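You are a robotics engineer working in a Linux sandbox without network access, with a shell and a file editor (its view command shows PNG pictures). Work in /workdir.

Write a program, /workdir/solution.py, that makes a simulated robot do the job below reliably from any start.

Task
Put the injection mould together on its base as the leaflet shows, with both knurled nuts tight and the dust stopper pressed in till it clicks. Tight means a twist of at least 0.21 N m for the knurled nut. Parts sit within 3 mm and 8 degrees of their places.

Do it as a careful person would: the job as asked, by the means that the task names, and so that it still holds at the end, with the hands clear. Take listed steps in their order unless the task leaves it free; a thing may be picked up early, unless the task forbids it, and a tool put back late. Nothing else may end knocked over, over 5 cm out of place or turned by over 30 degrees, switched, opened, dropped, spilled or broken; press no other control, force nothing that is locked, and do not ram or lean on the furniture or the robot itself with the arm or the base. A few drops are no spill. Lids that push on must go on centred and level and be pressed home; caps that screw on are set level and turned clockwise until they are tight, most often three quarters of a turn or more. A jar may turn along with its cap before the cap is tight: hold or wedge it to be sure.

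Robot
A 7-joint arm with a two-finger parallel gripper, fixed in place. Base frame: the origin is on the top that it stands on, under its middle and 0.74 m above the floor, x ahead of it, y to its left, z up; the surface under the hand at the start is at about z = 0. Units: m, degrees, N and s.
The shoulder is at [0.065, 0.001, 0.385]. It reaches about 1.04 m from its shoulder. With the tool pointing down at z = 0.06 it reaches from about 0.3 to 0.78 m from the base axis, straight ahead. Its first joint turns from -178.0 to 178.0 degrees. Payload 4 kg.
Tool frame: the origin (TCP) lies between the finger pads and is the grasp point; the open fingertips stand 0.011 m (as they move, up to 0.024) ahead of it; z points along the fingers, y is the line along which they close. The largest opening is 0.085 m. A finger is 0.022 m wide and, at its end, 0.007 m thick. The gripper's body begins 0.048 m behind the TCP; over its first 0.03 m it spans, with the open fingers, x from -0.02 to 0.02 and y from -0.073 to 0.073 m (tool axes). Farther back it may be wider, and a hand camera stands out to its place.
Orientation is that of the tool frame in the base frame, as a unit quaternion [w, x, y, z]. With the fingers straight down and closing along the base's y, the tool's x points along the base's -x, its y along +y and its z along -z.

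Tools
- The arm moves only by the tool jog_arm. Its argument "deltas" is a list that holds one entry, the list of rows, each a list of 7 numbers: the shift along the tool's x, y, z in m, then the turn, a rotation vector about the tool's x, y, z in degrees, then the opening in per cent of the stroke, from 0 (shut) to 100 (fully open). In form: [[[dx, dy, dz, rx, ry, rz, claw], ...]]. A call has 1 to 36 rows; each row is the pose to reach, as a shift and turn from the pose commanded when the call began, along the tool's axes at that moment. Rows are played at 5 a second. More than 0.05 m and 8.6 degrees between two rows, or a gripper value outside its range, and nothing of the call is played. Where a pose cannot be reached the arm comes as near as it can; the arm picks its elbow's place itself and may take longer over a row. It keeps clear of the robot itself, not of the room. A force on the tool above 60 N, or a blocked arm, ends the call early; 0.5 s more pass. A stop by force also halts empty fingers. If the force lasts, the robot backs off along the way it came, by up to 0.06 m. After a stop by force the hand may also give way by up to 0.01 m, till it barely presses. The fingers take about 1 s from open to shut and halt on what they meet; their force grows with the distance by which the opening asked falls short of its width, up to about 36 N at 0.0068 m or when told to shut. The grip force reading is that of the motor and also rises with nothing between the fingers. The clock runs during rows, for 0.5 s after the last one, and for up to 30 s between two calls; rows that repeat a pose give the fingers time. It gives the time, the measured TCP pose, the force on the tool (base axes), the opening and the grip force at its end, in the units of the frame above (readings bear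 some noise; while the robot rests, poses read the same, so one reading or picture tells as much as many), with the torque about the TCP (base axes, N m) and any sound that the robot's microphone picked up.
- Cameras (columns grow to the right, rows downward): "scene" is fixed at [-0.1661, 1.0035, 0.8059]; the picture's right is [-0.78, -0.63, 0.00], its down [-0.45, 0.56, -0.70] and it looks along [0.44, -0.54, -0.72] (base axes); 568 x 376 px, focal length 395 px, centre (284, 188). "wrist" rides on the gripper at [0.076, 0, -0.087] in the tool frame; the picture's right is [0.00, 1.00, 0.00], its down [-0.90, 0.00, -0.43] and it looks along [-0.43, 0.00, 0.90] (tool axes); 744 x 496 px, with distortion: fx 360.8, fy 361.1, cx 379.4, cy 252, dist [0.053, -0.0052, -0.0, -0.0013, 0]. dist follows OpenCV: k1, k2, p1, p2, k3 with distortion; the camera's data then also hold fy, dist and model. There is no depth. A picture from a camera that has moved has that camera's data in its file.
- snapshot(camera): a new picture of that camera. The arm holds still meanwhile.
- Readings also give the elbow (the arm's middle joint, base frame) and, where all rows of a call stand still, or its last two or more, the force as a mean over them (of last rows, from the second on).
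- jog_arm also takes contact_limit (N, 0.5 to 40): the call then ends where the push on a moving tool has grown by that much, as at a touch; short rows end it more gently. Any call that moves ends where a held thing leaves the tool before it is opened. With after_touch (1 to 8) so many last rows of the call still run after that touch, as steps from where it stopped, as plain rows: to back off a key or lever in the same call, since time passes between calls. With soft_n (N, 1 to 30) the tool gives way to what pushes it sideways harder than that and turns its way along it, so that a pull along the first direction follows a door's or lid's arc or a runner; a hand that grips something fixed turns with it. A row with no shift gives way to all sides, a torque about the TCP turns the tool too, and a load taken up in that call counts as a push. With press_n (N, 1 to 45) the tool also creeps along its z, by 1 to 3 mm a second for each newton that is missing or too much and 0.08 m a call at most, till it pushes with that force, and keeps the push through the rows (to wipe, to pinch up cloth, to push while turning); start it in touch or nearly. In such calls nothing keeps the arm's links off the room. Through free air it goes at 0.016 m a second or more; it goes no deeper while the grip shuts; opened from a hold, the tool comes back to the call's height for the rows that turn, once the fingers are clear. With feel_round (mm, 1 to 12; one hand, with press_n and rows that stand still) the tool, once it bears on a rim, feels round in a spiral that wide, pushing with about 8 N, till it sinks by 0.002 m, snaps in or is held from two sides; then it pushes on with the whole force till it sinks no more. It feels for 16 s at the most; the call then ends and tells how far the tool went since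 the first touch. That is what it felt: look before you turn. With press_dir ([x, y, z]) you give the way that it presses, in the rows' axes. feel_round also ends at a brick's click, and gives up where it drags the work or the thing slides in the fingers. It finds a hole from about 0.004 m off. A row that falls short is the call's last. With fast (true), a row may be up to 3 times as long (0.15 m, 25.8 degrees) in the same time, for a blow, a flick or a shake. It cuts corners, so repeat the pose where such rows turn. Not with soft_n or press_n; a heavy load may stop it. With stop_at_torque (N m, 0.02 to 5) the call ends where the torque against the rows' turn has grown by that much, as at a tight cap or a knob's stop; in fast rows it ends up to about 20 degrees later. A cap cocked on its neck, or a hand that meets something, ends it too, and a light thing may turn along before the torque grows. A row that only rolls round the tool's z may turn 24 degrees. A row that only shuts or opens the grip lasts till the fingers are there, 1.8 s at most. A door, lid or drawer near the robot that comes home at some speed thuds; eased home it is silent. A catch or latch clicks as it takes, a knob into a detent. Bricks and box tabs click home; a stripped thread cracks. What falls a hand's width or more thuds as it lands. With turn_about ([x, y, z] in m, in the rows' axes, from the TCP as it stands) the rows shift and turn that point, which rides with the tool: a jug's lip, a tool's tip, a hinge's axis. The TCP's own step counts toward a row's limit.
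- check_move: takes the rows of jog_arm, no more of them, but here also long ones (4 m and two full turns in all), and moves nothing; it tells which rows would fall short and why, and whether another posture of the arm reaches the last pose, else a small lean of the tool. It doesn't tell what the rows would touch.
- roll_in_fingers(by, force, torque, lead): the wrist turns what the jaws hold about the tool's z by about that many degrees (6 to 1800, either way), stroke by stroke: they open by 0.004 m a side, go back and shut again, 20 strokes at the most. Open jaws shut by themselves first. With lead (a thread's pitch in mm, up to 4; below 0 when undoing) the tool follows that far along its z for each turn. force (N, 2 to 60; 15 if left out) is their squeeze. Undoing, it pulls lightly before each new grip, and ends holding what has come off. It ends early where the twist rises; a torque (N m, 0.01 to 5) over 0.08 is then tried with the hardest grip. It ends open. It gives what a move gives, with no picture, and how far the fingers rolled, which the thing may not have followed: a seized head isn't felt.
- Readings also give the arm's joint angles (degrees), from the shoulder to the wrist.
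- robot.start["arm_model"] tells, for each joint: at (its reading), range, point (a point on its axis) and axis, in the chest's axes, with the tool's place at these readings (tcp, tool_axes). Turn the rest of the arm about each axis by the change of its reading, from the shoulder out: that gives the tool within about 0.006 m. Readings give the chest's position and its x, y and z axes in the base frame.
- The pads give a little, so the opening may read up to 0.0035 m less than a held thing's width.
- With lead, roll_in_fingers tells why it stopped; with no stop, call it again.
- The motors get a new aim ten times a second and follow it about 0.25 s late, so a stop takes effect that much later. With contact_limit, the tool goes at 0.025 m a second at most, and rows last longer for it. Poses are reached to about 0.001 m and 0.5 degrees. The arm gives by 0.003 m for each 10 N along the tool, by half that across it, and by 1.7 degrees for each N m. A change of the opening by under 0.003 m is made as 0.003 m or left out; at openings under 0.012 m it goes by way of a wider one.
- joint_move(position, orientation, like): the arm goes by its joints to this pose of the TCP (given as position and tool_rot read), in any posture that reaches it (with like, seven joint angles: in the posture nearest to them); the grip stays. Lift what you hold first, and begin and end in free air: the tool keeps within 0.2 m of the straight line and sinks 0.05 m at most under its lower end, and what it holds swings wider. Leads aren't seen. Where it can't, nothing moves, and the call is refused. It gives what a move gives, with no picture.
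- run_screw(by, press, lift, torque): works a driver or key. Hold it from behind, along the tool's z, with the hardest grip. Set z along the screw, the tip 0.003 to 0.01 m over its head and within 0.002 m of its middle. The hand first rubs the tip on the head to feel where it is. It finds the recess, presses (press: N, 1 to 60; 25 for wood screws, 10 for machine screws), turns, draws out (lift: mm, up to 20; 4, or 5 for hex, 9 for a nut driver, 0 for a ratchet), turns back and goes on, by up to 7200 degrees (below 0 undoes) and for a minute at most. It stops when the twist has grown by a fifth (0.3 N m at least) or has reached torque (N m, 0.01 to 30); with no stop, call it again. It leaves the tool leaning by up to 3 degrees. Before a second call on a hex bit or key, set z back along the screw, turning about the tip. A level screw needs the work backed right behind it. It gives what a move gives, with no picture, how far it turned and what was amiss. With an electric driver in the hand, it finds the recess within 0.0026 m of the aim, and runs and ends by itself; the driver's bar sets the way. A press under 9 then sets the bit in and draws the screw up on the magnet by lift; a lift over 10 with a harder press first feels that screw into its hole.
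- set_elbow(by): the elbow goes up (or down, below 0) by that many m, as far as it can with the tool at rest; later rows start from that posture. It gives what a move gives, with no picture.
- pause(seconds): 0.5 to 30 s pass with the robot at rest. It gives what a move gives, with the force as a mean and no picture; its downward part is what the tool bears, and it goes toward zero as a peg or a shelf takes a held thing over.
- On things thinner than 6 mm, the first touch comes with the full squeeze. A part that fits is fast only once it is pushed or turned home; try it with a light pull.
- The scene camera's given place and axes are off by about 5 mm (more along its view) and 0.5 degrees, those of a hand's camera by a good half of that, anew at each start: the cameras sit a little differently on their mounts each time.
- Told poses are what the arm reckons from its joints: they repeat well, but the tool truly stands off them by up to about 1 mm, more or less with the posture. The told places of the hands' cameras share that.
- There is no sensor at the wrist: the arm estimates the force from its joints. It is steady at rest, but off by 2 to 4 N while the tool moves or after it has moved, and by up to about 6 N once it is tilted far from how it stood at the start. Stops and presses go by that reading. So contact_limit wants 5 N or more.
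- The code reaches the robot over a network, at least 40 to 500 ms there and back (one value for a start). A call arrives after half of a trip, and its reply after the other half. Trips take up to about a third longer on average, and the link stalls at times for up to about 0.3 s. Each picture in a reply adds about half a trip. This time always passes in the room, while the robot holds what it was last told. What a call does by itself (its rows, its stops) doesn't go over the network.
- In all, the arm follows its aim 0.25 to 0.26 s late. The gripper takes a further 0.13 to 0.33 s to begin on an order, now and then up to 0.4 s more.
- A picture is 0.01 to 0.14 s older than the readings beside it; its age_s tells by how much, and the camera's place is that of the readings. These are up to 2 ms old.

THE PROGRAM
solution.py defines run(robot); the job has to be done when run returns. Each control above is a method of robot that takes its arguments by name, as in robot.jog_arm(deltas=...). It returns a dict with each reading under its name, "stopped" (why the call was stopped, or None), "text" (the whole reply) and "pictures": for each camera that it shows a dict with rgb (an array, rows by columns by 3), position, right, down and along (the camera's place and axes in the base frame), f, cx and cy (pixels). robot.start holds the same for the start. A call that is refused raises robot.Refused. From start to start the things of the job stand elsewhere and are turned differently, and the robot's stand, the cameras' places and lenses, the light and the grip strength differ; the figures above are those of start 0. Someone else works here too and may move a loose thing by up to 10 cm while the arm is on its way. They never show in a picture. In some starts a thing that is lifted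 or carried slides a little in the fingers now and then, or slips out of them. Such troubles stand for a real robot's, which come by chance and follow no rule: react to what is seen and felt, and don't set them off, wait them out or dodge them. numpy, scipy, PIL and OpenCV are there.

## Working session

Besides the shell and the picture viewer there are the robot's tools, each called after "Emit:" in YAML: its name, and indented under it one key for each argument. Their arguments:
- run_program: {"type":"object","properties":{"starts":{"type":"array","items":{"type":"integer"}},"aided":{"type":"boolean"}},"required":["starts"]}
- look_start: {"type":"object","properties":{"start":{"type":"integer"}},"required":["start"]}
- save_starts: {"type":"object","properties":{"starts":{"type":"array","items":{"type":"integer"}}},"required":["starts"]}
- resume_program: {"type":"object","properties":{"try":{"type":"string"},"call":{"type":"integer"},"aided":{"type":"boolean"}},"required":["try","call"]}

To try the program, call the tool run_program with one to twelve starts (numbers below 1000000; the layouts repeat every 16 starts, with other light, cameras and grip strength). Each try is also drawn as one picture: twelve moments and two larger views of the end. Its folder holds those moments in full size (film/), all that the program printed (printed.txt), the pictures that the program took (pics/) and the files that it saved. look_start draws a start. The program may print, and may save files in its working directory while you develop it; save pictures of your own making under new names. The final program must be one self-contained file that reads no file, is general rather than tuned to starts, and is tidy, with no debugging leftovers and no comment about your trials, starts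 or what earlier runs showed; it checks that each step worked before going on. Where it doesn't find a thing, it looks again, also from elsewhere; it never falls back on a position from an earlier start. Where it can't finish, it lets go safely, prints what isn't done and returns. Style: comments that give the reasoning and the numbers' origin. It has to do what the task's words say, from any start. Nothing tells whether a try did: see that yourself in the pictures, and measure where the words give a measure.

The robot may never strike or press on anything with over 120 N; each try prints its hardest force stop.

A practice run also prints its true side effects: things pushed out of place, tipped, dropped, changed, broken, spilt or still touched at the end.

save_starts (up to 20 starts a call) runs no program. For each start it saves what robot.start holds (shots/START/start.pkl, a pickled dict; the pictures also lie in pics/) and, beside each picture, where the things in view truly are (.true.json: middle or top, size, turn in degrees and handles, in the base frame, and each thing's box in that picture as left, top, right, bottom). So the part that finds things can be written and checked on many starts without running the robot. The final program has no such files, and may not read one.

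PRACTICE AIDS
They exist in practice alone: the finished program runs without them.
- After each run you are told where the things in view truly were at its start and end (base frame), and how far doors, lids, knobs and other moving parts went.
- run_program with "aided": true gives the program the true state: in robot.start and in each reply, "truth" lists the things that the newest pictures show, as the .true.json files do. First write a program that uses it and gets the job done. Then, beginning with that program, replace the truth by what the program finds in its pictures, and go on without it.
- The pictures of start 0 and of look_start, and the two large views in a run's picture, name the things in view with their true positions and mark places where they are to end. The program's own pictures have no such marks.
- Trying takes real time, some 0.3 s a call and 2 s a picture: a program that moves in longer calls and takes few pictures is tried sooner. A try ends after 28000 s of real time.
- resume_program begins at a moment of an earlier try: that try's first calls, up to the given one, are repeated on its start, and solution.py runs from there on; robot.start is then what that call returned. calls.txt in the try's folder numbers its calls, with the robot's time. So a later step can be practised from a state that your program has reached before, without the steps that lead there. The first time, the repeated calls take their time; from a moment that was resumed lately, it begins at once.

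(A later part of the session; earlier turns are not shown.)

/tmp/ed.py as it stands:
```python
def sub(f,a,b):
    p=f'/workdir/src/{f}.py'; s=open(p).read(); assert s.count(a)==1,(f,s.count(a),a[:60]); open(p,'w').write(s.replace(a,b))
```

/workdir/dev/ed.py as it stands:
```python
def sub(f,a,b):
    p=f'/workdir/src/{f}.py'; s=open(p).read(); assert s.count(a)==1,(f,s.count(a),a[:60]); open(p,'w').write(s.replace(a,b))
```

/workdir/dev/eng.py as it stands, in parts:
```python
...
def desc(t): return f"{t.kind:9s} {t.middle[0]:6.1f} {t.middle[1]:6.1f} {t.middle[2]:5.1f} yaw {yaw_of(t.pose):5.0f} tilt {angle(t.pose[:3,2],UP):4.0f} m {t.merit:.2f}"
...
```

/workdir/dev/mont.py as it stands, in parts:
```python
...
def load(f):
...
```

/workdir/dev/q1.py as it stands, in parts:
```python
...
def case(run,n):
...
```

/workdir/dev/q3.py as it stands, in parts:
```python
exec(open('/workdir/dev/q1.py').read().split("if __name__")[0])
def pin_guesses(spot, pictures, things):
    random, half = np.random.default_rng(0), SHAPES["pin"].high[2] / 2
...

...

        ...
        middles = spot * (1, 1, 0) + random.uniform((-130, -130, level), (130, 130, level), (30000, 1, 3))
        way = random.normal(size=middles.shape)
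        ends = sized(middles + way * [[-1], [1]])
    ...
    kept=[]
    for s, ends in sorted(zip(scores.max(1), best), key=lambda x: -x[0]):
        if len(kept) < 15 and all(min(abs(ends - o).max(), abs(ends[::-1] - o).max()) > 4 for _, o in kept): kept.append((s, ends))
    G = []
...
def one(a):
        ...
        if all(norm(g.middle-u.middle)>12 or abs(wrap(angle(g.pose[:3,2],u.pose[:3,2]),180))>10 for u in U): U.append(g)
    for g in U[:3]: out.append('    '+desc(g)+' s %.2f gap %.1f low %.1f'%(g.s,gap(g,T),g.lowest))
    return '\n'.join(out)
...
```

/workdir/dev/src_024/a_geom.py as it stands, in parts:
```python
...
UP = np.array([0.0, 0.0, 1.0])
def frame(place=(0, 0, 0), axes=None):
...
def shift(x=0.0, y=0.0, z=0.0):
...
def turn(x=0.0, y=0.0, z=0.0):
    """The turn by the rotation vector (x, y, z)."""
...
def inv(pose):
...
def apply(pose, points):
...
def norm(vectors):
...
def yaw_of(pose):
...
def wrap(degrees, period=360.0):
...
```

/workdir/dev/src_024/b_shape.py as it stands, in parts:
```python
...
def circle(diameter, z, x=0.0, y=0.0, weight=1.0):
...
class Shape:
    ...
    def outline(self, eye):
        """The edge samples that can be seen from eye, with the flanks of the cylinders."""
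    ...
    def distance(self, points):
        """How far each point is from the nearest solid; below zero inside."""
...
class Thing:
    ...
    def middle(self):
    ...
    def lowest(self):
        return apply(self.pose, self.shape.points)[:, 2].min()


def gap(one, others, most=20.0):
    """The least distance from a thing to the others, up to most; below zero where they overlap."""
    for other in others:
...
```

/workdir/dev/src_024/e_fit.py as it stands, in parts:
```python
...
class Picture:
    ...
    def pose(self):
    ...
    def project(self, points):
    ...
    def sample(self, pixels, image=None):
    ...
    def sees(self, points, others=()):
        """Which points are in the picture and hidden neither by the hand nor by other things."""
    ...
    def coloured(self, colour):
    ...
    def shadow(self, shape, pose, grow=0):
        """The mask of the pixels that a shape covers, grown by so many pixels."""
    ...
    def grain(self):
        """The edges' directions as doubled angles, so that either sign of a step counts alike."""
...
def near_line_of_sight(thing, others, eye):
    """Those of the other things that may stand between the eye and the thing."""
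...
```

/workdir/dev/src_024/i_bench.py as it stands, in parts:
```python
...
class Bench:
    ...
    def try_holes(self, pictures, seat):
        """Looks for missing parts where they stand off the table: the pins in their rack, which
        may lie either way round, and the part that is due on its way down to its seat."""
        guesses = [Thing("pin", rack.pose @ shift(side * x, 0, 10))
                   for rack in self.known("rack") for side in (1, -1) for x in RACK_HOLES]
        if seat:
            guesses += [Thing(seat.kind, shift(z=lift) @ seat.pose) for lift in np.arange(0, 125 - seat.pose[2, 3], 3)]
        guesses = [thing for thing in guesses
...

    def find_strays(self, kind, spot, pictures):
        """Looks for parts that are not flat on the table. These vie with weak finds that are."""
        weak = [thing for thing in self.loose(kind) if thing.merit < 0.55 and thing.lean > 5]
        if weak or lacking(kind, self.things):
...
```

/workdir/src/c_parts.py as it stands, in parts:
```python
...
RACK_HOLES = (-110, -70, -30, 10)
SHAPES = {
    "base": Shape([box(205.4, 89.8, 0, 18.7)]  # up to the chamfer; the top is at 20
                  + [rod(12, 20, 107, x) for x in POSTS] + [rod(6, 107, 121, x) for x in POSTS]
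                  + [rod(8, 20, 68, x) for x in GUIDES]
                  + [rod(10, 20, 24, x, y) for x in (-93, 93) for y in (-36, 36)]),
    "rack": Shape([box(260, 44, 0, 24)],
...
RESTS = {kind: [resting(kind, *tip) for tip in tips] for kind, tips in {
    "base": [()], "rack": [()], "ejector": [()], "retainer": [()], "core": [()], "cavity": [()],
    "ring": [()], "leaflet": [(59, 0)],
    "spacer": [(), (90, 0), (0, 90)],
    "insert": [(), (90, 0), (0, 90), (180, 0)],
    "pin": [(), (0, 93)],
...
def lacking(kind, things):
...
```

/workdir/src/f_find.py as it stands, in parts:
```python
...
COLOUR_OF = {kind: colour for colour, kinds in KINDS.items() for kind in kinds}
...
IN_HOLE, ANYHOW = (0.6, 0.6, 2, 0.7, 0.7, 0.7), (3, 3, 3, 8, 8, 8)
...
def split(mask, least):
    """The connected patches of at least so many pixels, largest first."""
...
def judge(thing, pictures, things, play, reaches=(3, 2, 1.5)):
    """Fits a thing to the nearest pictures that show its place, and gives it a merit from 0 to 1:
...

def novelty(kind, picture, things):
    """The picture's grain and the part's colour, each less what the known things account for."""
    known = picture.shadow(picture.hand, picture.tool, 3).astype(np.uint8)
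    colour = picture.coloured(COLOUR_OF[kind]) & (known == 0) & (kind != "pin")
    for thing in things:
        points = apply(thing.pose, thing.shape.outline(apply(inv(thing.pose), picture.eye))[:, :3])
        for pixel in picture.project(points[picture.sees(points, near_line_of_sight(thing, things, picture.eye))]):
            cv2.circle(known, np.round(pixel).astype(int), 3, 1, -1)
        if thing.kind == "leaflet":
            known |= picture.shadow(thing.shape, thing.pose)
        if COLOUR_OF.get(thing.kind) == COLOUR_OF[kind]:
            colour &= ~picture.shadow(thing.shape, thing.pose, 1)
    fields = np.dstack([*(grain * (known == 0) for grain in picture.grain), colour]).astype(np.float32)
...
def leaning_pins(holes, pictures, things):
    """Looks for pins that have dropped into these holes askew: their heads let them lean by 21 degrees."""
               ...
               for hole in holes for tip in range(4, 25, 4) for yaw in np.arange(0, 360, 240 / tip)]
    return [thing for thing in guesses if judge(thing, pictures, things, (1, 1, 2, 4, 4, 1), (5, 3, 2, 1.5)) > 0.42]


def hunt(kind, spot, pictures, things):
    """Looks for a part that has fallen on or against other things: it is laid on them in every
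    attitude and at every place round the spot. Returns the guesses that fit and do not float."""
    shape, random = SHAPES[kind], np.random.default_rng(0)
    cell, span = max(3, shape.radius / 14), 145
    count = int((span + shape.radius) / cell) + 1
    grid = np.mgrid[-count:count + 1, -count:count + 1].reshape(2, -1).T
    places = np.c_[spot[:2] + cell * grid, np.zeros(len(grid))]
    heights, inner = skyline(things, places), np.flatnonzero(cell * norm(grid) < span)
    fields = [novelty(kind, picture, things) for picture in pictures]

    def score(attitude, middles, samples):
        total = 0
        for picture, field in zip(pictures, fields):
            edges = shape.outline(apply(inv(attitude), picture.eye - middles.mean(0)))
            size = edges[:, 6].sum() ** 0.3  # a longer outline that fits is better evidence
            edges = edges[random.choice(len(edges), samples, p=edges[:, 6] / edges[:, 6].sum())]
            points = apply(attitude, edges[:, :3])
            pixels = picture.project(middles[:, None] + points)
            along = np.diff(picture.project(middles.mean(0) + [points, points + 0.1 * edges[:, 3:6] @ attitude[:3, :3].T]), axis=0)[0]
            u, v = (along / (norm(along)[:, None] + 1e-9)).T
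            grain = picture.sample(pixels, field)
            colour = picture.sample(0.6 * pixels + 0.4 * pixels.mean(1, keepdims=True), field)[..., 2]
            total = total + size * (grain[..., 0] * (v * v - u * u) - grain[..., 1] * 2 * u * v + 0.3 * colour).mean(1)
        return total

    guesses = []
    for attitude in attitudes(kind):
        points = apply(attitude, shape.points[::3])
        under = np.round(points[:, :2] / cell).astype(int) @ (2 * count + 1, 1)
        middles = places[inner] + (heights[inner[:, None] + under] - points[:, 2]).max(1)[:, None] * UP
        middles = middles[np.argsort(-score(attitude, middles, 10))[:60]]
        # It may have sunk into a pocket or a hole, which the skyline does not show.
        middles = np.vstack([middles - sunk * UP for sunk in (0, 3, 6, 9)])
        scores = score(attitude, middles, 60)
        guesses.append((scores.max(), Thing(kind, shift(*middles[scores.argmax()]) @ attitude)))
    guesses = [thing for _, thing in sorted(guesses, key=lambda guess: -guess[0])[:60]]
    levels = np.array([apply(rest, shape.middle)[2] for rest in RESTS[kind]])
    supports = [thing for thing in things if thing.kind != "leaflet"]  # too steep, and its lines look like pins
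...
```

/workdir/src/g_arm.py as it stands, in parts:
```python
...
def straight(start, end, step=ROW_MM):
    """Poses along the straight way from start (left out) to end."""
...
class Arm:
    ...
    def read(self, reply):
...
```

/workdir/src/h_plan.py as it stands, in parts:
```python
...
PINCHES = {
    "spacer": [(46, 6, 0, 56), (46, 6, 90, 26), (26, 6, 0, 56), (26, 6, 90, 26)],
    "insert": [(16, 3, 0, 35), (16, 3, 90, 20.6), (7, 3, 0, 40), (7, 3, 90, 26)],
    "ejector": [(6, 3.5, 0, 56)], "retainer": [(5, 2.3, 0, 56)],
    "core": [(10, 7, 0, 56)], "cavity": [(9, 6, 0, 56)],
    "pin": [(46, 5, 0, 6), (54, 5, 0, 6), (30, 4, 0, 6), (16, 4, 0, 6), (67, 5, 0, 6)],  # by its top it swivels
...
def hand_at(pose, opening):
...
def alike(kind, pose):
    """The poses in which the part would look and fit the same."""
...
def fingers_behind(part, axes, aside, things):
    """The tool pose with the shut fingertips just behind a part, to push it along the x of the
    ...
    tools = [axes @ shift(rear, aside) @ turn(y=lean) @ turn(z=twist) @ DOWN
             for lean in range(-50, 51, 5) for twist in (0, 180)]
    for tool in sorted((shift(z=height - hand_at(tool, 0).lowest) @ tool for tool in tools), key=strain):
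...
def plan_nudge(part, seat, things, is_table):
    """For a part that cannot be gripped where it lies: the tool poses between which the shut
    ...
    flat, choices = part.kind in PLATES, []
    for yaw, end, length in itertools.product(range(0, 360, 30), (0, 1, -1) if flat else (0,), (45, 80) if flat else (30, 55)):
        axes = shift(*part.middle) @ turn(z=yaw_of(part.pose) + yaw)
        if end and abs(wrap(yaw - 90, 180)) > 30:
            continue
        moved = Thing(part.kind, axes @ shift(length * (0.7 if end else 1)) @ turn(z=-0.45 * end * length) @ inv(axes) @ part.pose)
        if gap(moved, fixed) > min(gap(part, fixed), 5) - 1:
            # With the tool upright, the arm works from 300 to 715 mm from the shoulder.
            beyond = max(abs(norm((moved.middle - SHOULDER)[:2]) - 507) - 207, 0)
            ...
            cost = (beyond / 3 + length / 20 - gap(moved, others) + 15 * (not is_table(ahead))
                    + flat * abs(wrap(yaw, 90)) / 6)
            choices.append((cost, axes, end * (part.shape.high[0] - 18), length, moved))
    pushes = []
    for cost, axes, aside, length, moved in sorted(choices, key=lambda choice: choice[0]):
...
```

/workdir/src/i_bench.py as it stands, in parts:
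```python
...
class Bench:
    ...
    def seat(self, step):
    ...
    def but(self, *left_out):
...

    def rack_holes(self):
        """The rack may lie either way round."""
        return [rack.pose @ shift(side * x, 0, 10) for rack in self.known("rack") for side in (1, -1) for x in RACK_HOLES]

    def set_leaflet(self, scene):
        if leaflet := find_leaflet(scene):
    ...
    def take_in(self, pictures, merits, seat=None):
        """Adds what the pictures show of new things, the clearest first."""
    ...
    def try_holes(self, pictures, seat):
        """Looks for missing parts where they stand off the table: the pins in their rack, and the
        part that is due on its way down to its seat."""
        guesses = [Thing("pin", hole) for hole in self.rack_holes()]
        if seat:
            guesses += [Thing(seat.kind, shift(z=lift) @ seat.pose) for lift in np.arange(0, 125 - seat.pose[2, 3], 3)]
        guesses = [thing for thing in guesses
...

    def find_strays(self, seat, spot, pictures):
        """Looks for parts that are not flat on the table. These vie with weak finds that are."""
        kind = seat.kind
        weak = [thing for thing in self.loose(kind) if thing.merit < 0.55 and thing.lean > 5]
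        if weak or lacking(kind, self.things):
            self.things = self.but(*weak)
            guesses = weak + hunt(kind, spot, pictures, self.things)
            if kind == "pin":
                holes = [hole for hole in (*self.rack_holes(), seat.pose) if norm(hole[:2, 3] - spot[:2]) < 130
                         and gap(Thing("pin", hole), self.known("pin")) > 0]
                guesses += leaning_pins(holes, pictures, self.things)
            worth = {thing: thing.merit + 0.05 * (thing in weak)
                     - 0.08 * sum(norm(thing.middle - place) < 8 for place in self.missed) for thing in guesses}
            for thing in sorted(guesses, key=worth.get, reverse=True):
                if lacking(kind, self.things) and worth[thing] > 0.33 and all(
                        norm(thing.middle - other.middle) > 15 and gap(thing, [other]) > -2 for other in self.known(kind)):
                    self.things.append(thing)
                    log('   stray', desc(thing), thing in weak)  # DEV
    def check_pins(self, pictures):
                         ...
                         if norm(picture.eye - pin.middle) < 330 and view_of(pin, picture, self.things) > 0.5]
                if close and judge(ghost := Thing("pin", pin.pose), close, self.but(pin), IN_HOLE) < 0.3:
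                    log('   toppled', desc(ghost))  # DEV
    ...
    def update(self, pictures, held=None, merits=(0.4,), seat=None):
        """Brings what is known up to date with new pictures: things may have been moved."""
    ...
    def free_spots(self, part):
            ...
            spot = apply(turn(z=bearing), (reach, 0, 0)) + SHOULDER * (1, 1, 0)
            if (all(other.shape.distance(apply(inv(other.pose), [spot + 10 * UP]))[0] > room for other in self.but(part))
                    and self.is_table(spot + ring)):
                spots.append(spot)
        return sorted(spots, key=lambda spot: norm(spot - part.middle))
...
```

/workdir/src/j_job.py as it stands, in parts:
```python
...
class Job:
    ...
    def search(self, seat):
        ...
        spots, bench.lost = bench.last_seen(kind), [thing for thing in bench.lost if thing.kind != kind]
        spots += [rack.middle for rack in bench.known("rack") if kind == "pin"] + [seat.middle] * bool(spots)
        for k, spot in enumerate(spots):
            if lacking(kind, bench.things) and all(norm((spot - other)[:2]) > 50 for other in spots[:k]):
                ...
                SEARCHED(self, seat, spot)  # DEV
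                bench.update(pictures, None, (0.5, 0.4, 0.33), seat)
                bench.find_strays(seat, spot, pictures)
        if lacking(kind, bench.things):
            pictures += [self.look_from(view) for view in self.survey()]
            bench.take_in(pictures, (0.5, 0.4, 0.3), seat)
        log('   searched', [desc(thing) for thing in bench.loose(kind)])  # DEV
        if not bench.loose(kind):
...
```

```bash
cd /workdir && python - <<'E'
s=open('dev/q3.py').read()
s=s.replace('''def pin_guesses(''','''def novelty(kind, picture, things):
    known = picture.shadow(picture.hand, picture.tool, 3).astype(np.uint8)
    for thing in things:
        points = apply(thing.pose, thing.shape.outline(apply(inv(thing.pose), picture.eye))[:, :3])
        for pixel in picture.project(points[picture.sees(points, near_line_of_sight(thing, things, picture.eye))]):
            cv2.circle(known, np.round(pixel).astype(int), 3, 1, -1)
        if thing.kind == "leaflet":
            known |= picture.shadow(thing.shape, thing.pose)
    thin = cv2.Canny(np.clip(cv2.GaussianBlur(picture.rgb,(0,0),0.7), 0, 255).astype(np.uint8), 40, 70, L2gradient=True) > 0
    fields = np.dstack([grain * thin * (1 - 0.7 * known) for grain in picture.grain]).astype(np.float32)
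    return 2.5 * cv2.GaussianBlur(fields, (0, 0), 1.0)
def pin_guesses(''')
open('dev/q3.py','w').write(s)
E
OMP_NUM_THREADS=1 python dev/q3.py 032_start8:{63,71,81,86,145,191} 032_start18:{59,88,217} 031_start18:{54,85} 018_start4:{55,63} 019_start8:{41,54} 021_start8:{66,96} 031_start31:{50,70,143}
```

```text
032_start8:63 10.1 4.4 s known 2 []
    pin        411.1  -60.9  59.2 yaw     7 tilt   40 m 0.61 s 2.03 gap -5.9 low 26.2
    pin        411.9  -61.3  59.5 yaw    72 tilt  150 m 0.50 s 2.01 gap -5.9 low 25.5
    pin        298.3 -186.7  32.0 yaw   129 tilt  129 m 0.40 s 1.65 gap 6.2 low 6.6
032_start8:71 10.7 3.4 s known 2 []
    pin        411.2  -60.9  60.0 yaw     7 tilt   39 m 0.60 s 2.05 gap -5.4 low 26.8
    pin        300.1 -192.2  28.9 yaw   165 tilt  136 m 0.40 s 1.69 gap 1.9 low -0.0
    pin        305.5 -185.9  38.4 yaw   154 tilt  134 m 0.36 s 1.63 gap 10.1 low 10.7
032_start8:81 14.0 5.3 s known 2 []
    pin        411.8  -61.3  59.0 yaw     7 tilt   38 m 0.55 s 2.01 gap -5.9 low 25.4
    pin        290.2 -161.3  41.7 yaw   135 tilt  131 m 0.43 s 1.62 gap 13.2 low 15.1
    pin        289.6 -177.7  29.9 yaw   142 tilt  134 m 0.40 s 1.59 gap 3.1 low 2.0
032_start8:86 14.2 4.5 s known 2 []
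    pin        305.2 -192.6  44.3 yaw  -161 tilt  149 m 0.29 s 1.51 gap 9.0 low 10.7
    pin        298.4 -192.6  33.7 yaw  -161 tilt  147 m 0.28 s 1.51 gap 1.8 low 0.6
    pin        309.6 -181.1  47.4 yaw   147 tilt  130 m 0.28 s 1.51 gap 17.7 low 21.2
032_start8:145 14.1 5.4 s known 3 []
    pin        449.8  -39.0   7.1 yaw    40 tilt   90 m 0.53 s 2.51 gap 1.0 low 0.9
    pin        448.5  -36.9   9.6 yaw    55 tilt  104 m 0.48 s 2.48 gap 2.9 low -1.7
    pin        449.5  -39.5   5.9 yaw    49 tilt  101 m 0.43 s 2.46 gap 3.8 low -3.8
032_start8:191 14.2 5.4 s known 3 []
    pin        449.8  -39.8   3.6 yaw    45 tilt   95 m 0.48 s 2.20 gap 0.7 low -2.5
    pin        448.8  -39.3   8.7 yaw    53 tilt  106 m 0.45 s 2.06 gap 0.0 low -4.1
    pin        448.4  -38.4   5.8 yaw    35 tilt   83 m 0.40 s 2.07 gap 1.3 low -4.9
032_start18:59 9.9 3.9 s known 3 []
    pin        482.3   79.5   4.7 yaw   -50 tilt   94 m 0.43 s 1.60 gap -2.2 low -0.5
    pin        477.2   76.7  23.2 yaw   -44 tilt   89 m 0.41 s 1.61 gap -0.5 low 16.2
    pin        470.9   69.0   5.1 yaw   -46 tilt   91 m 0.40 s 1.61 gap -2.0 low -0.3
032_start18:88 9.4 3.6 s known 3 []
    pin        601.5  153.7  45.5 yaw    -1 tilt   23 m 0.33 s 1.67 gap -2.6 low 8.1
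    pin        602.3  133.7  56.9 yaw     1 tilt   42 m 0.29 s 1.65 gap 11.1 low 24.6
    pin        592.0  155.5  60.6 yaw   -22 tilt  159 m 0.29 s 1.68 gap 10.6 low 24.4
032_start18:217 12.2 5.4 s known 1 []
    pin        550.2   20.2   3.1 yaw   -66 tilt   94 m 0.55 s 2.34 gap 20.0 low -2.5
    pin        551.3   22.7  10.6 yaw   -81 tilt  107 m 0.44 s 2.28 gap 20.0 low -2.3
    pin        547.9   20.6   9.4 yaw   -73 tilt   98 m 0.40 s 2.22 gap 20.0 low 1.5
031_start18:54 12.2 3.9 s known 3 []
    pin        522.7 -136.2  78.4 yaw     0 tilt   50 m 0.29 s 1.82 gap 20.0 low 49.4
    pin        513.6 -123.2  97.1 yaw     1 tilt   49 m 0.29 s 1.80 gap 20.0 low 67.5
    pin        522.1 -126.9  86.5 yaw     2 tilt   49 m 0.29 s 1.82 gap 20.0 low 56.9
031_start18:85 13.5 3.7 s known 0 []
    pin        391.4  -74.8  48.2 yaw    -2 tilt   20 m 0.55 s 1.93 gap -11.9 low 10.4
    pin        329.2  -12.1  34.9 yaw     7 tilt   41 m 0.37 s 1.69 gap -2.8 low 2.4
    pin        332.3   -0.1  35.1 yaw   135 tilt  136 m 0.35 s 1.71 gap -4.5 low 6.4
018_start4:55 13.8 5.1 s known 0 []
    pin        633.9 -162.5   2.1 yaw    28 tilt   90 m 0.54 s 2.66 gap 20.0 low -3.9
    pin        635.5 -164.6   8.5 yaw    34 tilt  102 m 0.52 s 2.41 gap 20.0 low -1.9
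    pin        635.2 -164.1   6.5 yaw    23 tilt   78 m 0.45 s 2.38 gap 20.0 low -7.5
018_start4:63 14.7 4.7 s known 3 []
    pin        633.8 -162.5   4.1 yaw    32 tilt   96 m 0.51 s 2.64 gap 20.0 low -2.5
    pin        634.5 -162.8   6.4 yaw    37 tilt  101 m 0.49 s 2.34 gap 20.0 low -3.0
    pin        635.4 -166.1  11.4 yaw    40 tilt  110 m 0.43 s 2.37 gap 20.0 low -3.6
019_start8:41 14.1 3.5 s known 2 []
    pin        462.3   38.5  33.0 yaw   109 tilt  158 m 0.33 s 1.77 gap -1.8 low -3.1
    pin        464.3   26.7  48.2 yaw   112 tilt  156 m 0.32 s 1.70 gap 3.6 low 12.6
    pin        560.0 -129.4  99.3 yaw    -3 tilt   24 m 0.25 s 1.74 gap 20.0 low 62.1
019_start8:54 10.2 2.8 s known 0 []
    pin        756.8   -8.3   6.4 yaw    47 tilt   93 m 0.61 s 1.48 gap -5.9 low 1.8
    pin        596.9  -80.1  48.6 yaw    -0 tilt    0 m 0.58 s 1.73 gap -10.2 low 10.6
    pin        766.2  -17.9   7.0 yaw    46 tilt   90 m 0.55 s 1.48 gap -5.9 low 0.8
021_start8:66 10.6 3.5 s known 1 []
    pin        479.3  -79.4  23.0 yaw   -73 tilt  123 m 0.58 s 1.75 gap -1.6 low 0.6
    pin        489.5  -68.0  13.9 yaw   -61 tilt  110 m 0.49 s 1.57 gap -4.5 low -1.3
    pin        487.3  -71.3  14.7 yaw   -71 tilt  121 m 0.41 s 1.75 gap -3.5 low -6.3
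021_start8:96 10.4 2.6 s known 0 []
    pin        760.6  -11.3   5.0 yaw    46 tilt   90 m 0.58 s 1.57 gap -5.7 low -1.1
    pin        640.7 -219.3  60.7 yaw   153 tilt  144 m 0.21 s 1.49 gap -0.6 low 28.6
    pin        642.6 -224.2  49.7 yaw    11 tilt   53 m 0.14 s 1.47 gap -5.4 low 22.0
031_start31:50 11.1 3.3 s known 3 []
    pin        581.1 -213.8  77.6 yaw   -97 tilt  149 m 0.29 s 1.65 gap 20.0 low 44.1
    pin        572.2 -215.3  89.2 yaw   -92 tilt  148 m 0.23 s 1.66 gap 20.0 low 55.9
    pin        566.4 -218.0 102.0 yaw    -5 tilt   34 m 0.19 s 1.61 gap 20.0 low 67.2
031_start31:70 9.8 4.6 s known 3 []
    pin        431.1 -199.6  33.2 yaw   -48 tilt   94 m 0.55 s 1.73 gap -2.7 low 28.0
    pin        428.5 -201.3  19.8 yaw   -19 tilt   64 m 0.48 s 1.61 gap -8.9 low -2.5
    pin        430.7 -198.2  31.6 yaw   -35 tilt   84 m 0.47 s 1.61 gap -6.0 low 21.9
031_start31:143 10.6 2.8 s known 2 []
    pin        654.5  -37.4  47.7 yaw  -129 tilt  139 m 0.30 s 1.77 gap 13.1 low 17.5
    pin        643.8  -59.7  77.0 yaw  -139 tilt  136 m 0.29 s 1.77 gap 20.0 low 48.0
    pin        644.1  -71.4  87.1 yaw  -146 tilt  136 m 0.28 s 1.76 gap 20.0 low 58.5
```

```bash
cd /workdir && python - <<'E'
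s=open('dev/q3.py').read()
s=s.replace('''    known = picture.shadow(picture.hand, picture.tool, 3).astype(np.uint8)
''','''    hidden = picture.shadow(picture.hand, picture.tool, 3) | np.pad(np.zeros(picture.size[::-1] - 16, bool), 8, constant_values=True)
    known = np.zeros(hidden.shape, np.uint8)
''').replace('known |= picture.shadow(thing.shape, thing.pose)','hidden |= picture.shadow(thing.shape, thing.pose, 5)').replace('grain * thin *','grain * (thin & ~hidden) *')
s=s.replace('way = random.normal(size=middles.shape)','way = random.normal(size=middles.shape) + random.choice((0, 0, 4, 30), (len(middles), 1, 1)) * UP * (level > 35)')
s=s.replace('len(kept) < 15','len(kept) < 25').replace('> 4 for _, o','> 6 for _, o')
s=s.replace("for g in U[:3]","for g in U[:2]")
open('dev/q3.py','w').write(s)
E
OMP_NUM_THREADS=1 python dev/q3.py 032_start8:{63,71,81,86,145,191} 032_start18:{59,88,217} 031_start18:{54,85} 018_start4:{55,63} 019_start8:{41,54} 021_start8:{66,96} 031_start31:{50,70,143}
```

```text
032_start8:63 14.2 12.2 s known 2 []
    pin        411.1  -60.9  59.2 yaw     7 tilt   40 m 0.61 s 2.00 gap -5.9 low 26.2
    pin        417.8  -68.1  48.1 yaw     8 tilt   42 m 0.51 s 1.69 gap -5.8 low 15.7
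032_start8:71 14.9 12.3 s known 2 []
    pin        411.2  -60.9  60.0 yaw     7 tilt   39 m 0.60 s 2.05 gap -5.5 low 26.8
    pin        412.0  -66.1  37.9 yaw     5 tilt   32 m 0.53 s 1.44 gap -9.2 low 2.5
032_start8:81 15.5 11.1 s known 2 []
    pin        411.1  -60.8  59.8 yaw     7 tilt   40 m 0.60 s 2.05 gap -5.6 low 26.7
    pin        418.8  -69.4  46.0 yaw     6 tilt   39 m 0.51 s 1.92 gap -6.5 low 12.5
032_start8:86 15.9 12.0 s known 2 []
    pin        411.7  -59.7  60.1 yaw     7 tilt   40 m 0.62 s 2.01 gap -5.2 low 27.0
    pin        406.6  -56.5  57.0 yaw     3 tilt   29 m 0.49 s 1.75 gap -6.0 low 20.9
032_start8:145 15.3 9.3 s known 3 []
    pin        449.8  -39.0   7.1 yaw    40 tilt   90 m 0.53 s 2.48 gap 1.0 low 0.9
    pin        448.4  -36.9   9.6 yaw    55 tilt  105 m 0.48 s 2.48 gap 2.9 low -2.2
032_start8:191 14.7 9.5 s known 3 []
    pin        449.9  -40.0   4.0 yaw    46 tilt   97 m 0.47 s 2.19 gap 0.6 low -3.0
    pin        452.1  -43.4  12.7 yaw    58 tilt  114 m 0.44 s 1.96 gap 3.4 low -4.8
032_start18:59 9.4 8.2 s known 3 []
    pin        416.6  -43.6  47.9 yaw    -2 tilt   21 m 0.55 s 1.67 gap -11.9 low 10.3
    pin        478.8   76.7   5.2 yaw   -46 tilt   91 m 0.44 s 1.54 gap -1.7 low -0.2
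032_start18:88 8.8 8.2 s known 3 []
    pin        471.8  111.8  70.9 yaw    -0 tilt    0 m 0.71 s 1.54 gap 0.6 low 32.9
    pin        471.9  111.8  85.6 yaw   -10 tilt  178 m 0.48 s 1.54 gap 6.4 low 47.5
032_start18:217 10.7 7.3 s known 1 []
    pin        550.2   20.2   3.3 yaw   -66 tilt   94 m 0.55 s 2.38 gap 20.0 low -2.5
    pin        551.2   22.6  10.8 yaw   -80 tilt  107 m 0.45 s 2.26 gap 20.0 low -2.0
031_start18:54 9.7 6.8 s known 3 []
    pin        391.6  -74.8  48.3 yaw    -2 tilt   20 m 0.57 s 1.50 gap -12.0 low 10.6
    pin        482.4   68.9  46.1 yaw   -47 tilt   92 m 0.45 s 1.27 gap 20.0 low 41.3
031_start18:85 10.9 6.4 s known 0 []
    pin        391.4  -74.8  48.2 yaw    -2 tilt   20 m 0.55 s 1.89 gap -11.9 low 10.4
    pin        394.8 -108.7  25.1 yaw   -38 tilt   90 m 0.41 s 1.41 gap -2.2 low 19.1
018_start4:55 10.6 6.3 s known 0 []
    pin        634.0 -162.5   2.2 yaw    29 tilt   90 m 0.54 s 2.62 gap 20.0 low -3.6
    pin        635.5 -164.6   8.4 yaw    34 tilt  103 m 0.52 s 2.47 gap 20.0 low -2.1
018_start4:63 10.1 7.1 s known 3 []
    pin        633.9 -162.7   4.0 yaw    32 tilt   96 m 0.52 s 2.68 gap 20.0 low -2.7
    pin        634.5 -162.8   6.6 yaw    37 tilt  100 m 0.49 s 2.30 gap 20.0 low -2.7
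019_start8:41 10.6 8.1 s known 2 []
    pin        457.4  -57.7  27.9 yaw    16 tilt   54 m 0.34 s 1.12 gap -4.8 low 0.9
    pin        466.9  -67.1  32.1 yaw    16 tilt   55 m 0.32 s 1.14 gap -4.4 low 5.7
019_start8:54 11.1 6.3 s known 0 []
    pin        596.9  -80.1  48.6 yaw    -0 tilt    0 m 0.58 s 1.73 gap -10.1 low 10.6
    pin        634.5  -93.5  49.2 yaw     0 tilt    0 m 0.56 s 1.77 gap -10.8 low 11.1
021_start8:66 10.9 7.0 s known 1 []
    pin        479.3  -79.4  22.9 yaw   -72 tilt  123 m 0.58 s 1.75 gap -1.6 low 0.5
    pin        403.6 -146.2  20.3 yaw  -103 tilt  120 m 0.56 s 1.50 gap -0.4 low -0.8
021_start8:96 10.2 6.3 s known 0 []
    pin        630.0  -62.5   3.1 yaw    73 tilt   91 m 0.38 s 1.29 gap -0.7 low -2.2
    pin        627.4  -62.0   7.4 yaw   103 tilt  104 m 0.35 s 1.35 gap -1.7 low -4.1
031_start31:50 10.7 8.9 s known 3 []
    pin        461.6 -183.7  64.2 yaw     1 tilt   16 m 0.70 s 1.46 gap -6.0 low 26.0
    pin        459.2 -181.7  52.4 yaw     1 tilt   16 m 0.57 s 1.41 gap -4.6 low 14.2
031_start31:70 11.4 8.8 s known 3 []
    pin        431.1 -199.5  32.8 yaw   -48 tilt   94 m 0.55 s 1.62 gap -3.0 low 27.6
    pin        428.4 -201.2  19.7 yaw   -18 tilt   63 m 0.48 s 1.61 gap -9.2 low -3.1
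031_start31:143 11.7 8.3 s known 2 []
    pin        506.6 -167.8 111.1 yaw    77 tilt  157 m 0.34 s 1.09 gap 20.0 low 75.3
    pin        505.4 -167.5  94.1 yaw    68 tilt  165 m 0.34 s 1.03 gap 20.0 low 56.9
```

```bash
cd /workdir && cat runs/02[5-7]_*/log.txt | grep 'refit standing' | awk '{print $NF}' | sort -n | awk '{a[NR]=$1} END{print NR; for(i=1;i<=30;i++) printf "%s ",a[i]; print a[int(NR/2)]}'
cat > /tmp/e.py <<'E'
exec(open('dev/ed.py').read())
import re
p='/workdir/src/f_find.py'; s=open(p).read()
a=s.index('def novelty('); b=s.index('def hunt(')
s=s[:a]+'''def familiar(picture, things):
    """Two masks: the edges of the known things, and what the hand and the leaflet's print take up."""
    edges, taken = np.zeros(picture.rgb.shape[:2], np.uint8), picture.shadow(picture.hand, picture.tool, 3)
    for thing in things:
        points = apply(thing.pose, thing.shape.outline(apply(inv(thing.pose), picture.eye))[:, :3])
        for pixel in picture.project(points[picture.sees(points, near_line_of_sight(thing, things, picture.eye))]):
            cv2.circle(edges, np.round(pixel).astype(int), 3, 1, -1)
        if thing.kind == "leaflet":
            taken |= picture.shadow(thing.shape, thing.pose, 5)
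    return edges > 0, taken


def novelty(kind, picture, things):
    """The picture's grain and the part's colour, each less what the known things account for."""
    edges, taken = familiar(picture, things)
    colour = picture.coloured(COLOUR_OF[kind]) & ~picture.shadow(picture.hand, picture.tool, 3)
    for thing in things:
        if COLOUR_OF.get(thing.kind) == COLOUR_OF[kind]:
            colour &= ~picture.shadow(thing.shape, thing.pose, 1)
    fields = np.dstack([*(grain * ~(edges | taken) for grain in picture.grain), colour]).astype(np.float32)
    return cv2.GaussianBlur(fields, (0, 0), max(1.3, SHAPES[kind].radius / 30))


def is_borne(thing, things):
    """Whether a thing rests on the table or on something, rather than in the air or under the table."""
    levels = np.array([apply(rest, thing.shape.middle)[2] for rest in RESTS[thing.kind]])
    supports = [other for other in things if other.kind != "leaflet"]  # which is too steep
    return thing.lowest > -4 and (gap(thing, supports) < 2.5 or abs(levels - thing.middle[2]).min() < 3)


'''+s[b:]
a=s.index('    levels = np.array([apply(rest, shape.middle)')
s=s[:a]+'''    return [thing for thing in guesses
            if judge(thing, pictures, things, ANYHOW, (6, 4, 3, 2, 1.5)) > 0.48 and is_borne(thing, things)]


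def fine_grain(picture, things):
    """The grain of the sharp edges alone, which leaves shadows out. Known edges count less."""
    edges, taken = familiar(picture, things)
    smooth = np.clip(cv2.GaussianBlur(picture.rgb, (0, 0), 0.7), 0, 255).astype(np.uint8)
    sharp = np.pad((cv2.Canny(smooth, 40, 70, L2gradient=True) > 0)[8:-8, 8:-8], 8) & ~taken
    return np.dstack([grain * sharp * (1 - 0.7 * edges) for grain in picture.grain]).astype(np.float32)


def flanked(ends, picture, field):
    """How well an edge runs along either side of each of many pins, which are given by their ends."""
    head, tip = picture.project(ends[:, :1]), picture.project(ends[:, 1:])
    along = (tip - head) / (norm(tip - head)[..., None] + 1e-6)
    depth = apply(inv(picture.pose), ends.mean(1, keepdims=True))[..., 2:]
    aside = along[..., ::-1] * (1, -1) * 3 * picture.focal / depth  # the shank's radius is 3 mm
    axis, (u, v) = head + np.linspace(0, 1, 14)[:, None] * (tip - head), np.moveaxis(along, -1, 0)
    flanks = [picture.sample(axis + side * aside, field) for side in (1, -1)]
    both = np.minimum(*(grain[..., 0] * (v * v - u * u) - grain[..., 1] * 2 * u * v for grain in flanks))
    # The root prefers some evidence in every picture to much in one; a view from the end tells little.
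    return np.sqrt(np.maximum(both.mean(1), 0) * np.minimum(norm(tip - head)[:, 0] / 40, 1) + 0.008)


def hunt_pins(spot, pictures, things):
    """A pin is too thin for a grid of guesses. A million are strewn round the spot instead, and
    the best are shaken less and less till they lie between two edges in all the pictures."""
    random, length = np.random.default_rng(0), SHAPES["pin"].high[2]
    grains = [fine_grain(picture, things) for picture in pictures]
    fine, coarse = ([cv2.GaussianBlur(grain, (0, 0), blur) for grain in grains] for blur in (1, 2.2))

    def score(ends, fields):
        return sum(flanked(ends, *view) for view in zip(pictures, fields)) * (ends[..., 2].min(1) > 0)

    def to_length(ends):
        way = np.diff(ends, axis=1)
        return ends.mean(1, keepdims=True) + way * [[-0.5], [0.5]] * length / norm(way)[..., None]

    best, count = [], (30000, 1, 3)
    for level in range(3, 76, 2):
        middles = spot * (1, 1, 0) + random.uniform((-130, -130, level), (130, 130, level), count)
        # Of those that are high enough to stand, half do so, or nearly.
        ways = random.normal(size=count) + random.choice((0, 0, 4, 30), count) * UP * (level > 35)
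        ends = to_length(middles + ways * [[-1], [1]])
        ends[..., 2] = np.clip(ends[..., 2], 2, 2 * level - 2)
        ends = to_length(ends)
        best.append(ends[np.argsort(-score(ends, coarse))[:15]])
    best = np.vstack(best)
    for shake in np.geomspace(4, 0.5, 16):
        slides = random.normal(size=(50, len(best), 1, 1)) * np.diff(best, axis=1) / 30
        tries = np.array([best] + [to_length(best + shake * (random.normal(size=best.shape) + slide)) for slide in slides])
        scores = score(np.vstack(tries), coarse if shake > 2 else fine).reshape(len(tries), -1)
        best = tries[scores.argmax(0), np.arange(len(best))]
    distinct = []
    for ends in best[np.argsort(-scores.max(0))]:
        if len(distinct) < 50 and all(abs(ends - other).max() > 6 for other in distinct):
            distinct += [ends, ends[::-1]]
    guesses = [Thing("pin", frame(head, Rotation.align_vectors([tip - head], [UP])[0].as_matrix()) @ shift(z=slide))
               for head, tip in distinct for slide in (-6, -3, 0, 3, 6)]
    # A mirror image fits too, but lies inside what mirrors it.
    return [pin for pin in guesses if judge(pin, pictures, things, ANYHOW) > 0.45 and is_borne(pin, things)
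            and all(thing.shape.distance(apply(inv(thing.pose), [pin.middle]))[0] > 0 for thing in things)]
'''
open(p,'w').write(s)
F='i_bench'
sub(F,'''            guesses = weak + hunt(kind, spot, pictures, self.things)
            if kind == "pin":
                holes = [hole for hole in (*self.rack_holes(), seat.pose) if norm(hole[:2, 3] - spot[:2]) < 130
                         and gap(Thing("pin", hole), self.known("pin")) > 0]
                guesses += leaning_pins(holes, pictures, self.things)
''','''            scene = spot, pictures, self.things
            guesses = weak + (hunt_pins(*scene) if kind == "pin" else hunt(kind, *scene))
''')
sub(F,'''    def find_strays(self, seat, spot, pictures):
        """Looks for parts that are not flat on the table. These vie with weak finds that are."""
        kind = seat.kind
''','''    def find_strays(self, kind, spot, pictures):
        """Looks for parts that are not flat on the table. These vie with weak finds that are."""
''')
sub(F,'''
    def rack_holes(self):
        """The rack may lie either way round."""
        return [rack.pose @ shift(side * x, 0, 10) for rack in self.known("rack") for side in (1, -1) for x in RACK_HOLES]
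''','')
sub(F,'''        """Looks for missing parts where they stand off the table: the pins in their rack, and the
        part that is due on its way down to its seat."""
        guesses = [Thing("pin", hole) for hole in self.rack_holes()]
        if seat:
''','''        """Looks for missing parts where they stand off the table: the pins in their rack, which
        may lie either way round, and the part that is due on its way down to its seat."""
        guesses = [Thing("pin", rack.pose @ shift(side * x, 0, 10))
                   for rack in self.known("rack") for side in (1, -1) for x in RACK_HOLES]
        if seat:
''')
F='j_job'
sub(F,'''        spots += [rack.middle for rack in bench.known("rack") if kind == "pin"] + [seat.middle] * bool(spots)
''','''        spots += [rack.middle for rack in bench.known("rack") if kind == "pin"] + [seat.middle]
''')
sub(F,'''                bench.update(pictures, None, (0.5, 0.4, 0.33), seat)
                bench.find_strays(seat, spot, pictures)
''','''                # From afar, an empty seat looks much like a filled one.
                bench.update(pictures, None, (0.5, 0.4, 0.33), seat if norm((spot - seat.middle)[:2]) <= 50 else None)
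                bench.find_strays(kind, spot, pictures)
''')
sub(F,'''            bench.take_in(pictures, (0.5, 0.4, 0.3), seat)
''','''            bench.take_in(pictures, (0.5, 0.4, 0.3))
''')
sub('h_plan','for twist in (0, 180)]','for twist in (0, 180, 90, -90)]')
E
python /tmp/e.py
cat > dev/q4.py <<'E'
exec(open('/workdir/dev/q1.py').read().split("if __name__")[0])
def one(a):
    run,n=a.split(':'); T,M,kind,spot,P,tr=case(run,int(n))
    T=[t for t in T if not(t.kind=='pin' and (t.lean>5 or judge(Thing('pin',t.pose),P,[o for o in T if o is not t],IN_HOLE)<.35))]
    t0=time.time(); G=hunt_pins(spot,P,T)
    out=[f'{a} {time.time()-t0:.1f} s known {sum(t.kind=="pin" for t in T)} ']
    U=[]
    for g in sorted(G,key=lambda g:-g.merit):
        if all(norm(g.middle-u.middle)>15 and gap(g,[u])>-2 for u in U): U.append(g)
    for g in U[:3]: out.append('    '+desc(g)+' gap %.1f low %.1f'%(gap(g,T),g.lowest))
    return '\n'.join(out)
if __name__=='__main__':
    import multiprocessing as mp; cv2.setNumThreads(1)
    with mp.get_context('fork').Pool() as pool:
        for o in pool.imap(one,sys.argv[1:]): print(o)
E
OMP_NUM_THREADS=1 python dev/q4.py 032_start8:{63,71,81,86,145,191} 032_start18:{59,88,217} 031_start18:{54,85} 018_start4:{55,63} 019_start8:{41,54} 021_start8:{66,96} 031_start31:{50,70,143}
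```

```text
201
0.31 0.44 0.49 0.52 0.53 0.53 0.56 0.57 0.57 0.58 0.58 0.58 0.58 0.59 0.59 0.59 0.59 0.59 0.59 0.59 0.59 0.59 0.59 0.59 0.59 0.59 0.59 0.60 0.60 0.60 0.66
032_start8:63 25.4 s known 2 
    pin        411.1  -60.9  59.3 yaw     7 tilt   40 m 0.61 gap -6.0 low 26.2
032_start8:71 27.6 s known 2 
    pin        411.2  -60.9  60.0 yaw     7 tilt   39 m 0.60 gap -5.4 low 26.8
    pin        418.2  -68.3  47.4 yaw     7 tilt   38 m 0.50 gap -5.3 low 13.7
    pin        410.6  -41.4  29.5 yaw     9 tilt   45 m 0.48 gap -9.2 low -1.6
032_start8:81 26.4 s known 2 
    pin        411.2  -60.8  59.7 yaw     7 tilt   40 m 0.60 gap -5.6 low 26.6
    pin        420.7  -71.6  42.2 yaw     7 tilt   39 m 0.50 gap -9.2 low 9.0
032_start8:86 26.8 s known 2 
    pin        411.7  -59.7  60.1 yaw     7 tilt   40 m 0.61 gap -5.2 low 27.1
    pin        416.1  -59.4  42.7 yaw    72 tilt  141 m 0.49 gap -7.1 low 11.8
    pin        398.4  -55.1  25.8 yaw    17 tilt   58 m 0.45 gap -9.2 low 0.4
032_start8:145 27.6 s known 3 
    pin        450.2  -39.3   8.8 yaw    44 tilt   94 m 0.52 gap 1.2 low 3.6
032_start8:191 29.5 s known 3 
    pin        449.9  -40.0   3.9 yaw    46 tilt   97 m 0.47 gap 0.6 low -3.3
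032_start18:59 28.2 s known 3 
    pin        416.6  -43.6  47.8 yaw    -2 tilt   21 m 0.55 gap -11.9 low 10.2
032_start18:88 28.5 s known 3 
    pin        471.8  111.8  70.9 yaw    -0 tilt    0 m 0.71 gap 0.6 low 32.9
032_start18:217 27.2 s known 1 
    pin        550.2   20.2   3.1 yaw   -65 tilt   94 m 0.55 gap 20.0 low -2.5
031_start18:54 26.4 s known 3 
    pin        391.6  -74.8  48.3 yaw    -2 tilt   20 m 0.57 gap -11.9 low 10.6
031_start18:85 23.9 s known 0 
    pin        391.4  -74.8  48.2 yaw    -2 tilt   20 m 0.55 gap -11.9 low 10.4
018_start4:55 23.3 s known 0 
    pin        634.7 -163.7   4.4 yaw    30 tilt   92 m 0.52 gap 20.0 low -0.3
018_start4:63 26.3 s known 3 
    pin        633.9 -162.6   4.3 yaw    32 tilt   96 m 0.51 gap 20.0 low -2.4
019_start8:41 28.8 s known 2 
019_start8:54 23.9 s known 0 
    pin        596.9  -80.1  48.6 yaw    -0 tilt    0 m 0.58 gap -10.2 low 10.6
    pin        634.5  -93.5  49.2 yaw     0 tilt    0 m 0.56 gap -10.8 low 11.1
    pin        709.8 -120.8  48.7 yaw    -0 tilt    0 m 0.54 gap -10.4 low 10.6
021_start8:66 23.1 s known 1 
    pin        479.3  -79.4  22.9 yaw   -73 tilt  123 m 0.58 gap -1.6 low 0.6
    pin        403.6 -146.2  20.3 yaw  -103 tilt  120 m 0.56 gap -0.4 low -0.8
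    pin        497.9  -59.3   8.6 yaw   -55 tilt  105 m 0.45 gap -6.8 low -3.1
021_start8:96 22.4 s known 0 
031_start31:50 25.2 s known 3 
    pin        461.6 -183.8  64.3 yaw     1 tilt   16 m 0.70 gap -6.0 low 26.1
    pin        458.7 -181.1  49.8 yaw     1 tilt   16 m 0.56 gap -7.2 low 11.6
031_start31:70 27.0 s known 3 
    pin        431.1 -199.6  33.0 yaw   -48 tilt   94 m 0.55 gap -2.7 low 27.5
031_start31:143 24.9 s known 2 
```

```bash
cd /workdir && cat > /tmp/e.py <<'E'
exec(open('dev/ed.py').read())
sub('b_shape','''        return apply(self.pose, self.shape.points)[:, 2].min()
''','''        return apply(self.pose, self.shape.points)[:, 2].min()

    def distance(self, *points):
        return self.shape.distance(apply(inv(self.pose), points)).min()
''')
sub('f_find','all(thing.shape.distance(apply(inv(thing.pose), [pin.middle]))[0] > 0 for thing in things)','all(thing.distance(pin.middle) > 0 for thing in things)')
F='i_bench'
sub(F,'''            if (all(other.shape.distance(apply(inv(other.pose), [spot + 10 * UP]))[0] > room for other in self.but(part))
                    and self.is_table(spot + ring)):
''','''            if all(other.distance(spot + 10 * UP) > room for other in self.but(part)) and self.is_table(spot + ring):
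''')
sub(F,'''                if lacking(kind, self.things) and worth[thing] > 0.33 and all(
                        norm(thing.middle - other.middle) > 15 and gap(thing, [other]) > -2 for other in self.known(kind)):
''','''                axis = apply(thing.pose, np.linspace(0, thing.shape.high * UP, 20))
                if lacking(kind, self.things) and worth[thing] > 0.33 and all(
                        other.distance(*axis) > 1.5 and gap(thing, [other]) > -2 for other in self.known(kind)):
''')
sub(F,'self.but(pin), IN_HOLE) < 0.3:','self.but(pin), IN_HOLE) < 0.38:')
E
python /tmp/e.py
cat > /tmp/n.py <<'E'
exec(open('/workdir/dev/q1.py').read().split("if __name__")[0])
T,M,kind,spot,P,tr=case('032_start8',145)
G=hunt_pins(spot,P,T); pin=max(G,key=lambda g:g.merit); print(desc(pin)); pin.pose=shift(z=-pin.lowest)@pin.pose
seat=Thing('pin',M[0].pose@shift(20,11,26))
t=time.time(); r=plan_nudge(pin,seat,T+[pin],lambda p:True); print(time.time()-t, gap(pin,T)); print(r)
pickle.dump((pin.pose,),open('/tmp/pin.pkl','wb'))
E
python /tmp/n.py
```

```text
pin        450.2  -39.3   8.8 yaw    44 tilt   94 m 0.52
9.884814739227295 1.153249395346485
None
```

```bash
cd /workdir && cat > /tmp/e.py <<'E'
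exec(open('dev/ed.py').read())
F='h_plan'
sub(F,'''    for yaw, end, length in itertools.product(range(0, 360, 30), (0, 1, -1) if flat else (0,), (45, 80) if flat else (30, 55)):
        axes = shift(*part.middle) @ turn(z=yaw_of(part.pose) + yaw)
        if end and abs(wrap(yaw - 90, 180)) > 30:
            continue
        moved = Thing(part.kind, axes @ shift(length * (0.7 if end else 1)) @ turn(z=-0.45 * end * length) @ inv(axes) @ part.pose)
''','''    lengthwise = yaw_of(alike(part.kind, part.pose)[0] @ turn(z=90)) - 90
    for yaw, end, length in itertools.product(range(0, 360, 30), (0, 1, -1), (45, 80) if flat else (30, 55, 100)):
        axes = shift(*part.middle) @ turn(z=lengthwise + yaw)
        if flat and end and abs(wrap(yaw - 90, 180)) > 30:
            continue
        effect = shift(0.7 * length) @ turn(z=-0.45 * end * length) if flat and end else shift(length)
        moved = Thing(part.kind, axes @ effect @ inv(axes) @ part.pose)
''')
sub(F,'''                    + flat * abs(wrap(yaw, 90)) / 6)
            choices.append((cost, axes, end * (part.shape.high[0] - 18), length, moved))
''','''                    + (abs(wrap(yaw, 90)) / 6 if flat else 8 * abs(end)))
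            choices.append((cost, axes, end * (part.shape.high[0] - 18 if flat else 7), length, moved))
''')
E
python /tmp/e.py; python /tmp/n.py
```

```text
pin        450.2  -39.3   8.8 yaw    44 tilt   94 m 0.52
45.35229444503784 1.153249395346485
None
```

```bash
cd /workdir && cat > /tmp/n2.py <<'E'
exec(open('/workdir/dev/q1.py').read().split("if __name__")[0])
T,M,kind,spot,P,tr=case('032_start8',145)
pin=Thing('pin',pickle.load(open('/tmp/pin.pkl','rb'))[0]); B=M[0].pose
print(apply(inv(B)@pin.pose,[[0,0,0],[0,0,76]]),[desc(t) for t in T if t not in M and gap(pin,[t],80)<80])
L=yaw_of(alike('pin',pin.pose)[0]@turn(z=90))-90
fixed=[t for t in T if t.kind not in PINCHES]
for yaw in range(0,360,30):
    axes=shift(*pin.middle)@turn(z=L+yaw); o=[]
    for a in (0,7,-7):
        f=fingers_behind(pin,axes,a,T)
        o.append(f and (apply(inv(B)@f[0],[0,0,24]).round().tolist(),round(min(gap(hand_at(p,0),fixed) for p in straight(f[0],shift(*60*axes[:3,0])@f[0],15)),1)))
    print(yaw,round(wrap(L+yaw-yaw_of(B))),[round(gap(Thing('pin',shift(*l*axes[:3,0])@pin.pose),fixed),1) for l in (30,55,100)],o)
E
python /tmp/n2.py
```

```text
[[ -7.73 -52.     7.41]
 [ 67.86 -58.2    2.57]] ['insert     444.6   61.4   9.9 yaw   160 tilt    0 m 0.00']
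0 -5 [np.float64(3.6), np.float64(5.7), np.float64(9.3)] [None, None, None]
30 25 [np.float64(-9.0), np.float64(-9.3), np.float64(-9.3)] [([-16.0, -77.0, 4.0], np.float64(-5.9)), ([-22.0, -72.0, 4.0], np.float64(-8.8)), ([4.0, -75.0, 5.0], np.float64(-5.7))]
60 55 [np.float64(-9.3), np.float64(-9.2), np.float64(-9.3)] [([15.0, -77.0, 5.0], np.float64(-9.0)), ([7.0, -76.0, 5.0], np.float64(-9.1)), ([23.0, -77.0, 5.0], np.float64(-9.0))]
90 85 [np.float64(-9.3), np.float64(-9.3), np.float64(-5.1)] [([29.0, -74.0, 5.0], np.float64(-9.1)), ([22.0, -74.0, 5.0], np.float64(-9.1)), ([35.0, -75.0, 5.0], np.float64(-9.1))]
120 115 [np.float64(-9.3), np.float64(-9.3), np.float64(-9.3)] [([40.0, -76.0, 6.0], np.float64(-9.2)), ([32.0, -76.0, 6.0], np.float64(-7.2)), ([47.0, -75.0, 7.0], np.float64(-9.3))]
150 145 [np.float64(-9.3), np.float64(-9.3), np.float64(-9.3)] [([67.0, -81.0, 5.0], np.float64(-5.7)), ([53.0, -79.0, 5.0], np.float64(-10.7)), ([64.0, -70.0, 9.0], np.float64(-9.3))]
180 175 [np.float64(-1.3), np.float64(-3.3), np.float64(-2.3)] [None, ([86.0, -67.0, 5.0], np.float64(4.5)), None]
210 -155 [np.float64(14.0), 20.0, np.float64(0.4)] [None, None, None]
240 -125 [20.0, 20.0, np.float64(9.8)] [None, None, None]
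270 -95 [20.0, 20.0, 20.0] [None, None, None]
300 -65 [20.0, 20.0, 20.0] [None, None, None]
330 -35 [np.float64(18.2), 20.0, 20.0] [None, None, None]
```

```bash
cd /workdir && cat > /tmp/e.py <<'E'
exec(open('dev/ed.py').read())
F='h_plan'
sub(F,'''        if gap(moved, fixed) > min(gap(part, fixed), 5) - 1:
''','''        if gap(moved, fixed) > min(gap(part, fixed), 5) - (1 if flat else 5):  # a small part may graze
''')
E
python /tmp/e.py; python /tmp/n.py; python dev/build.py >/dev/null; grep -n 'gone pin\|no way' runs/032_start8/log.txt | head -4; ls runs/032_start8/state*; tail -3 runs/032_start8/calls.txt
```

```text
pin        450.2  -39.3   8.8 yaw    44 tilt   94 m 0.52
51.1226749420166 1.153249395346485
(array([[  0.76,   0.62,  -0.17, 423.14],
       [  0.65,  -0.74,   0.2 ,   3.36],
       [ -0.  ,  -0.26,  -0.97,  28.72],
       [  0.  ,   0.  ,   0.  ,   1.  ]]), array([[  0.76,   0.62,  -0.17, 446.01],
       [  0.65,  -0.74,   0.2 , -23.6 ],
       [ -0.  ,  -0.26,  -0.97,  28.72],
       [  0.  ,   0.  ,   0.  ,   1.  ]]))
587:   gone pin       709.2 -120.5  48.6 yaw  -20 tilt   0 m 0.34
1267:!! trouble there is no way to take hold of the pin [440.7 -30.6 194.7] 1838.0
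1378:!! trouble there is no way to take hold of the pin [450.7 -39.6 196.8] 2090.0
1427:!! trouble there is no way to take hold of the pin [450.  -39.9 194.2] 2207.6
runs/032_start8/state00.pkl
runs/032_start8/state01.pkl
runs/032_start8/state02.pkl
runs/032_start8/state03.pkl
runs/032_start8/state04.pkl
runs/032_start8/state05.pkl
runs/032_start8/state06.pkl
782 3581.4 s snapshot
783 3613.9 s jog_arm
784 3616.6 s jog_arm
```

```bash
cd /workdir && python dev/build.py 032_start8 6
```

```text
time 1650.5
441 1650.5 s jog_arm
442 1650.8 s snapshot
```

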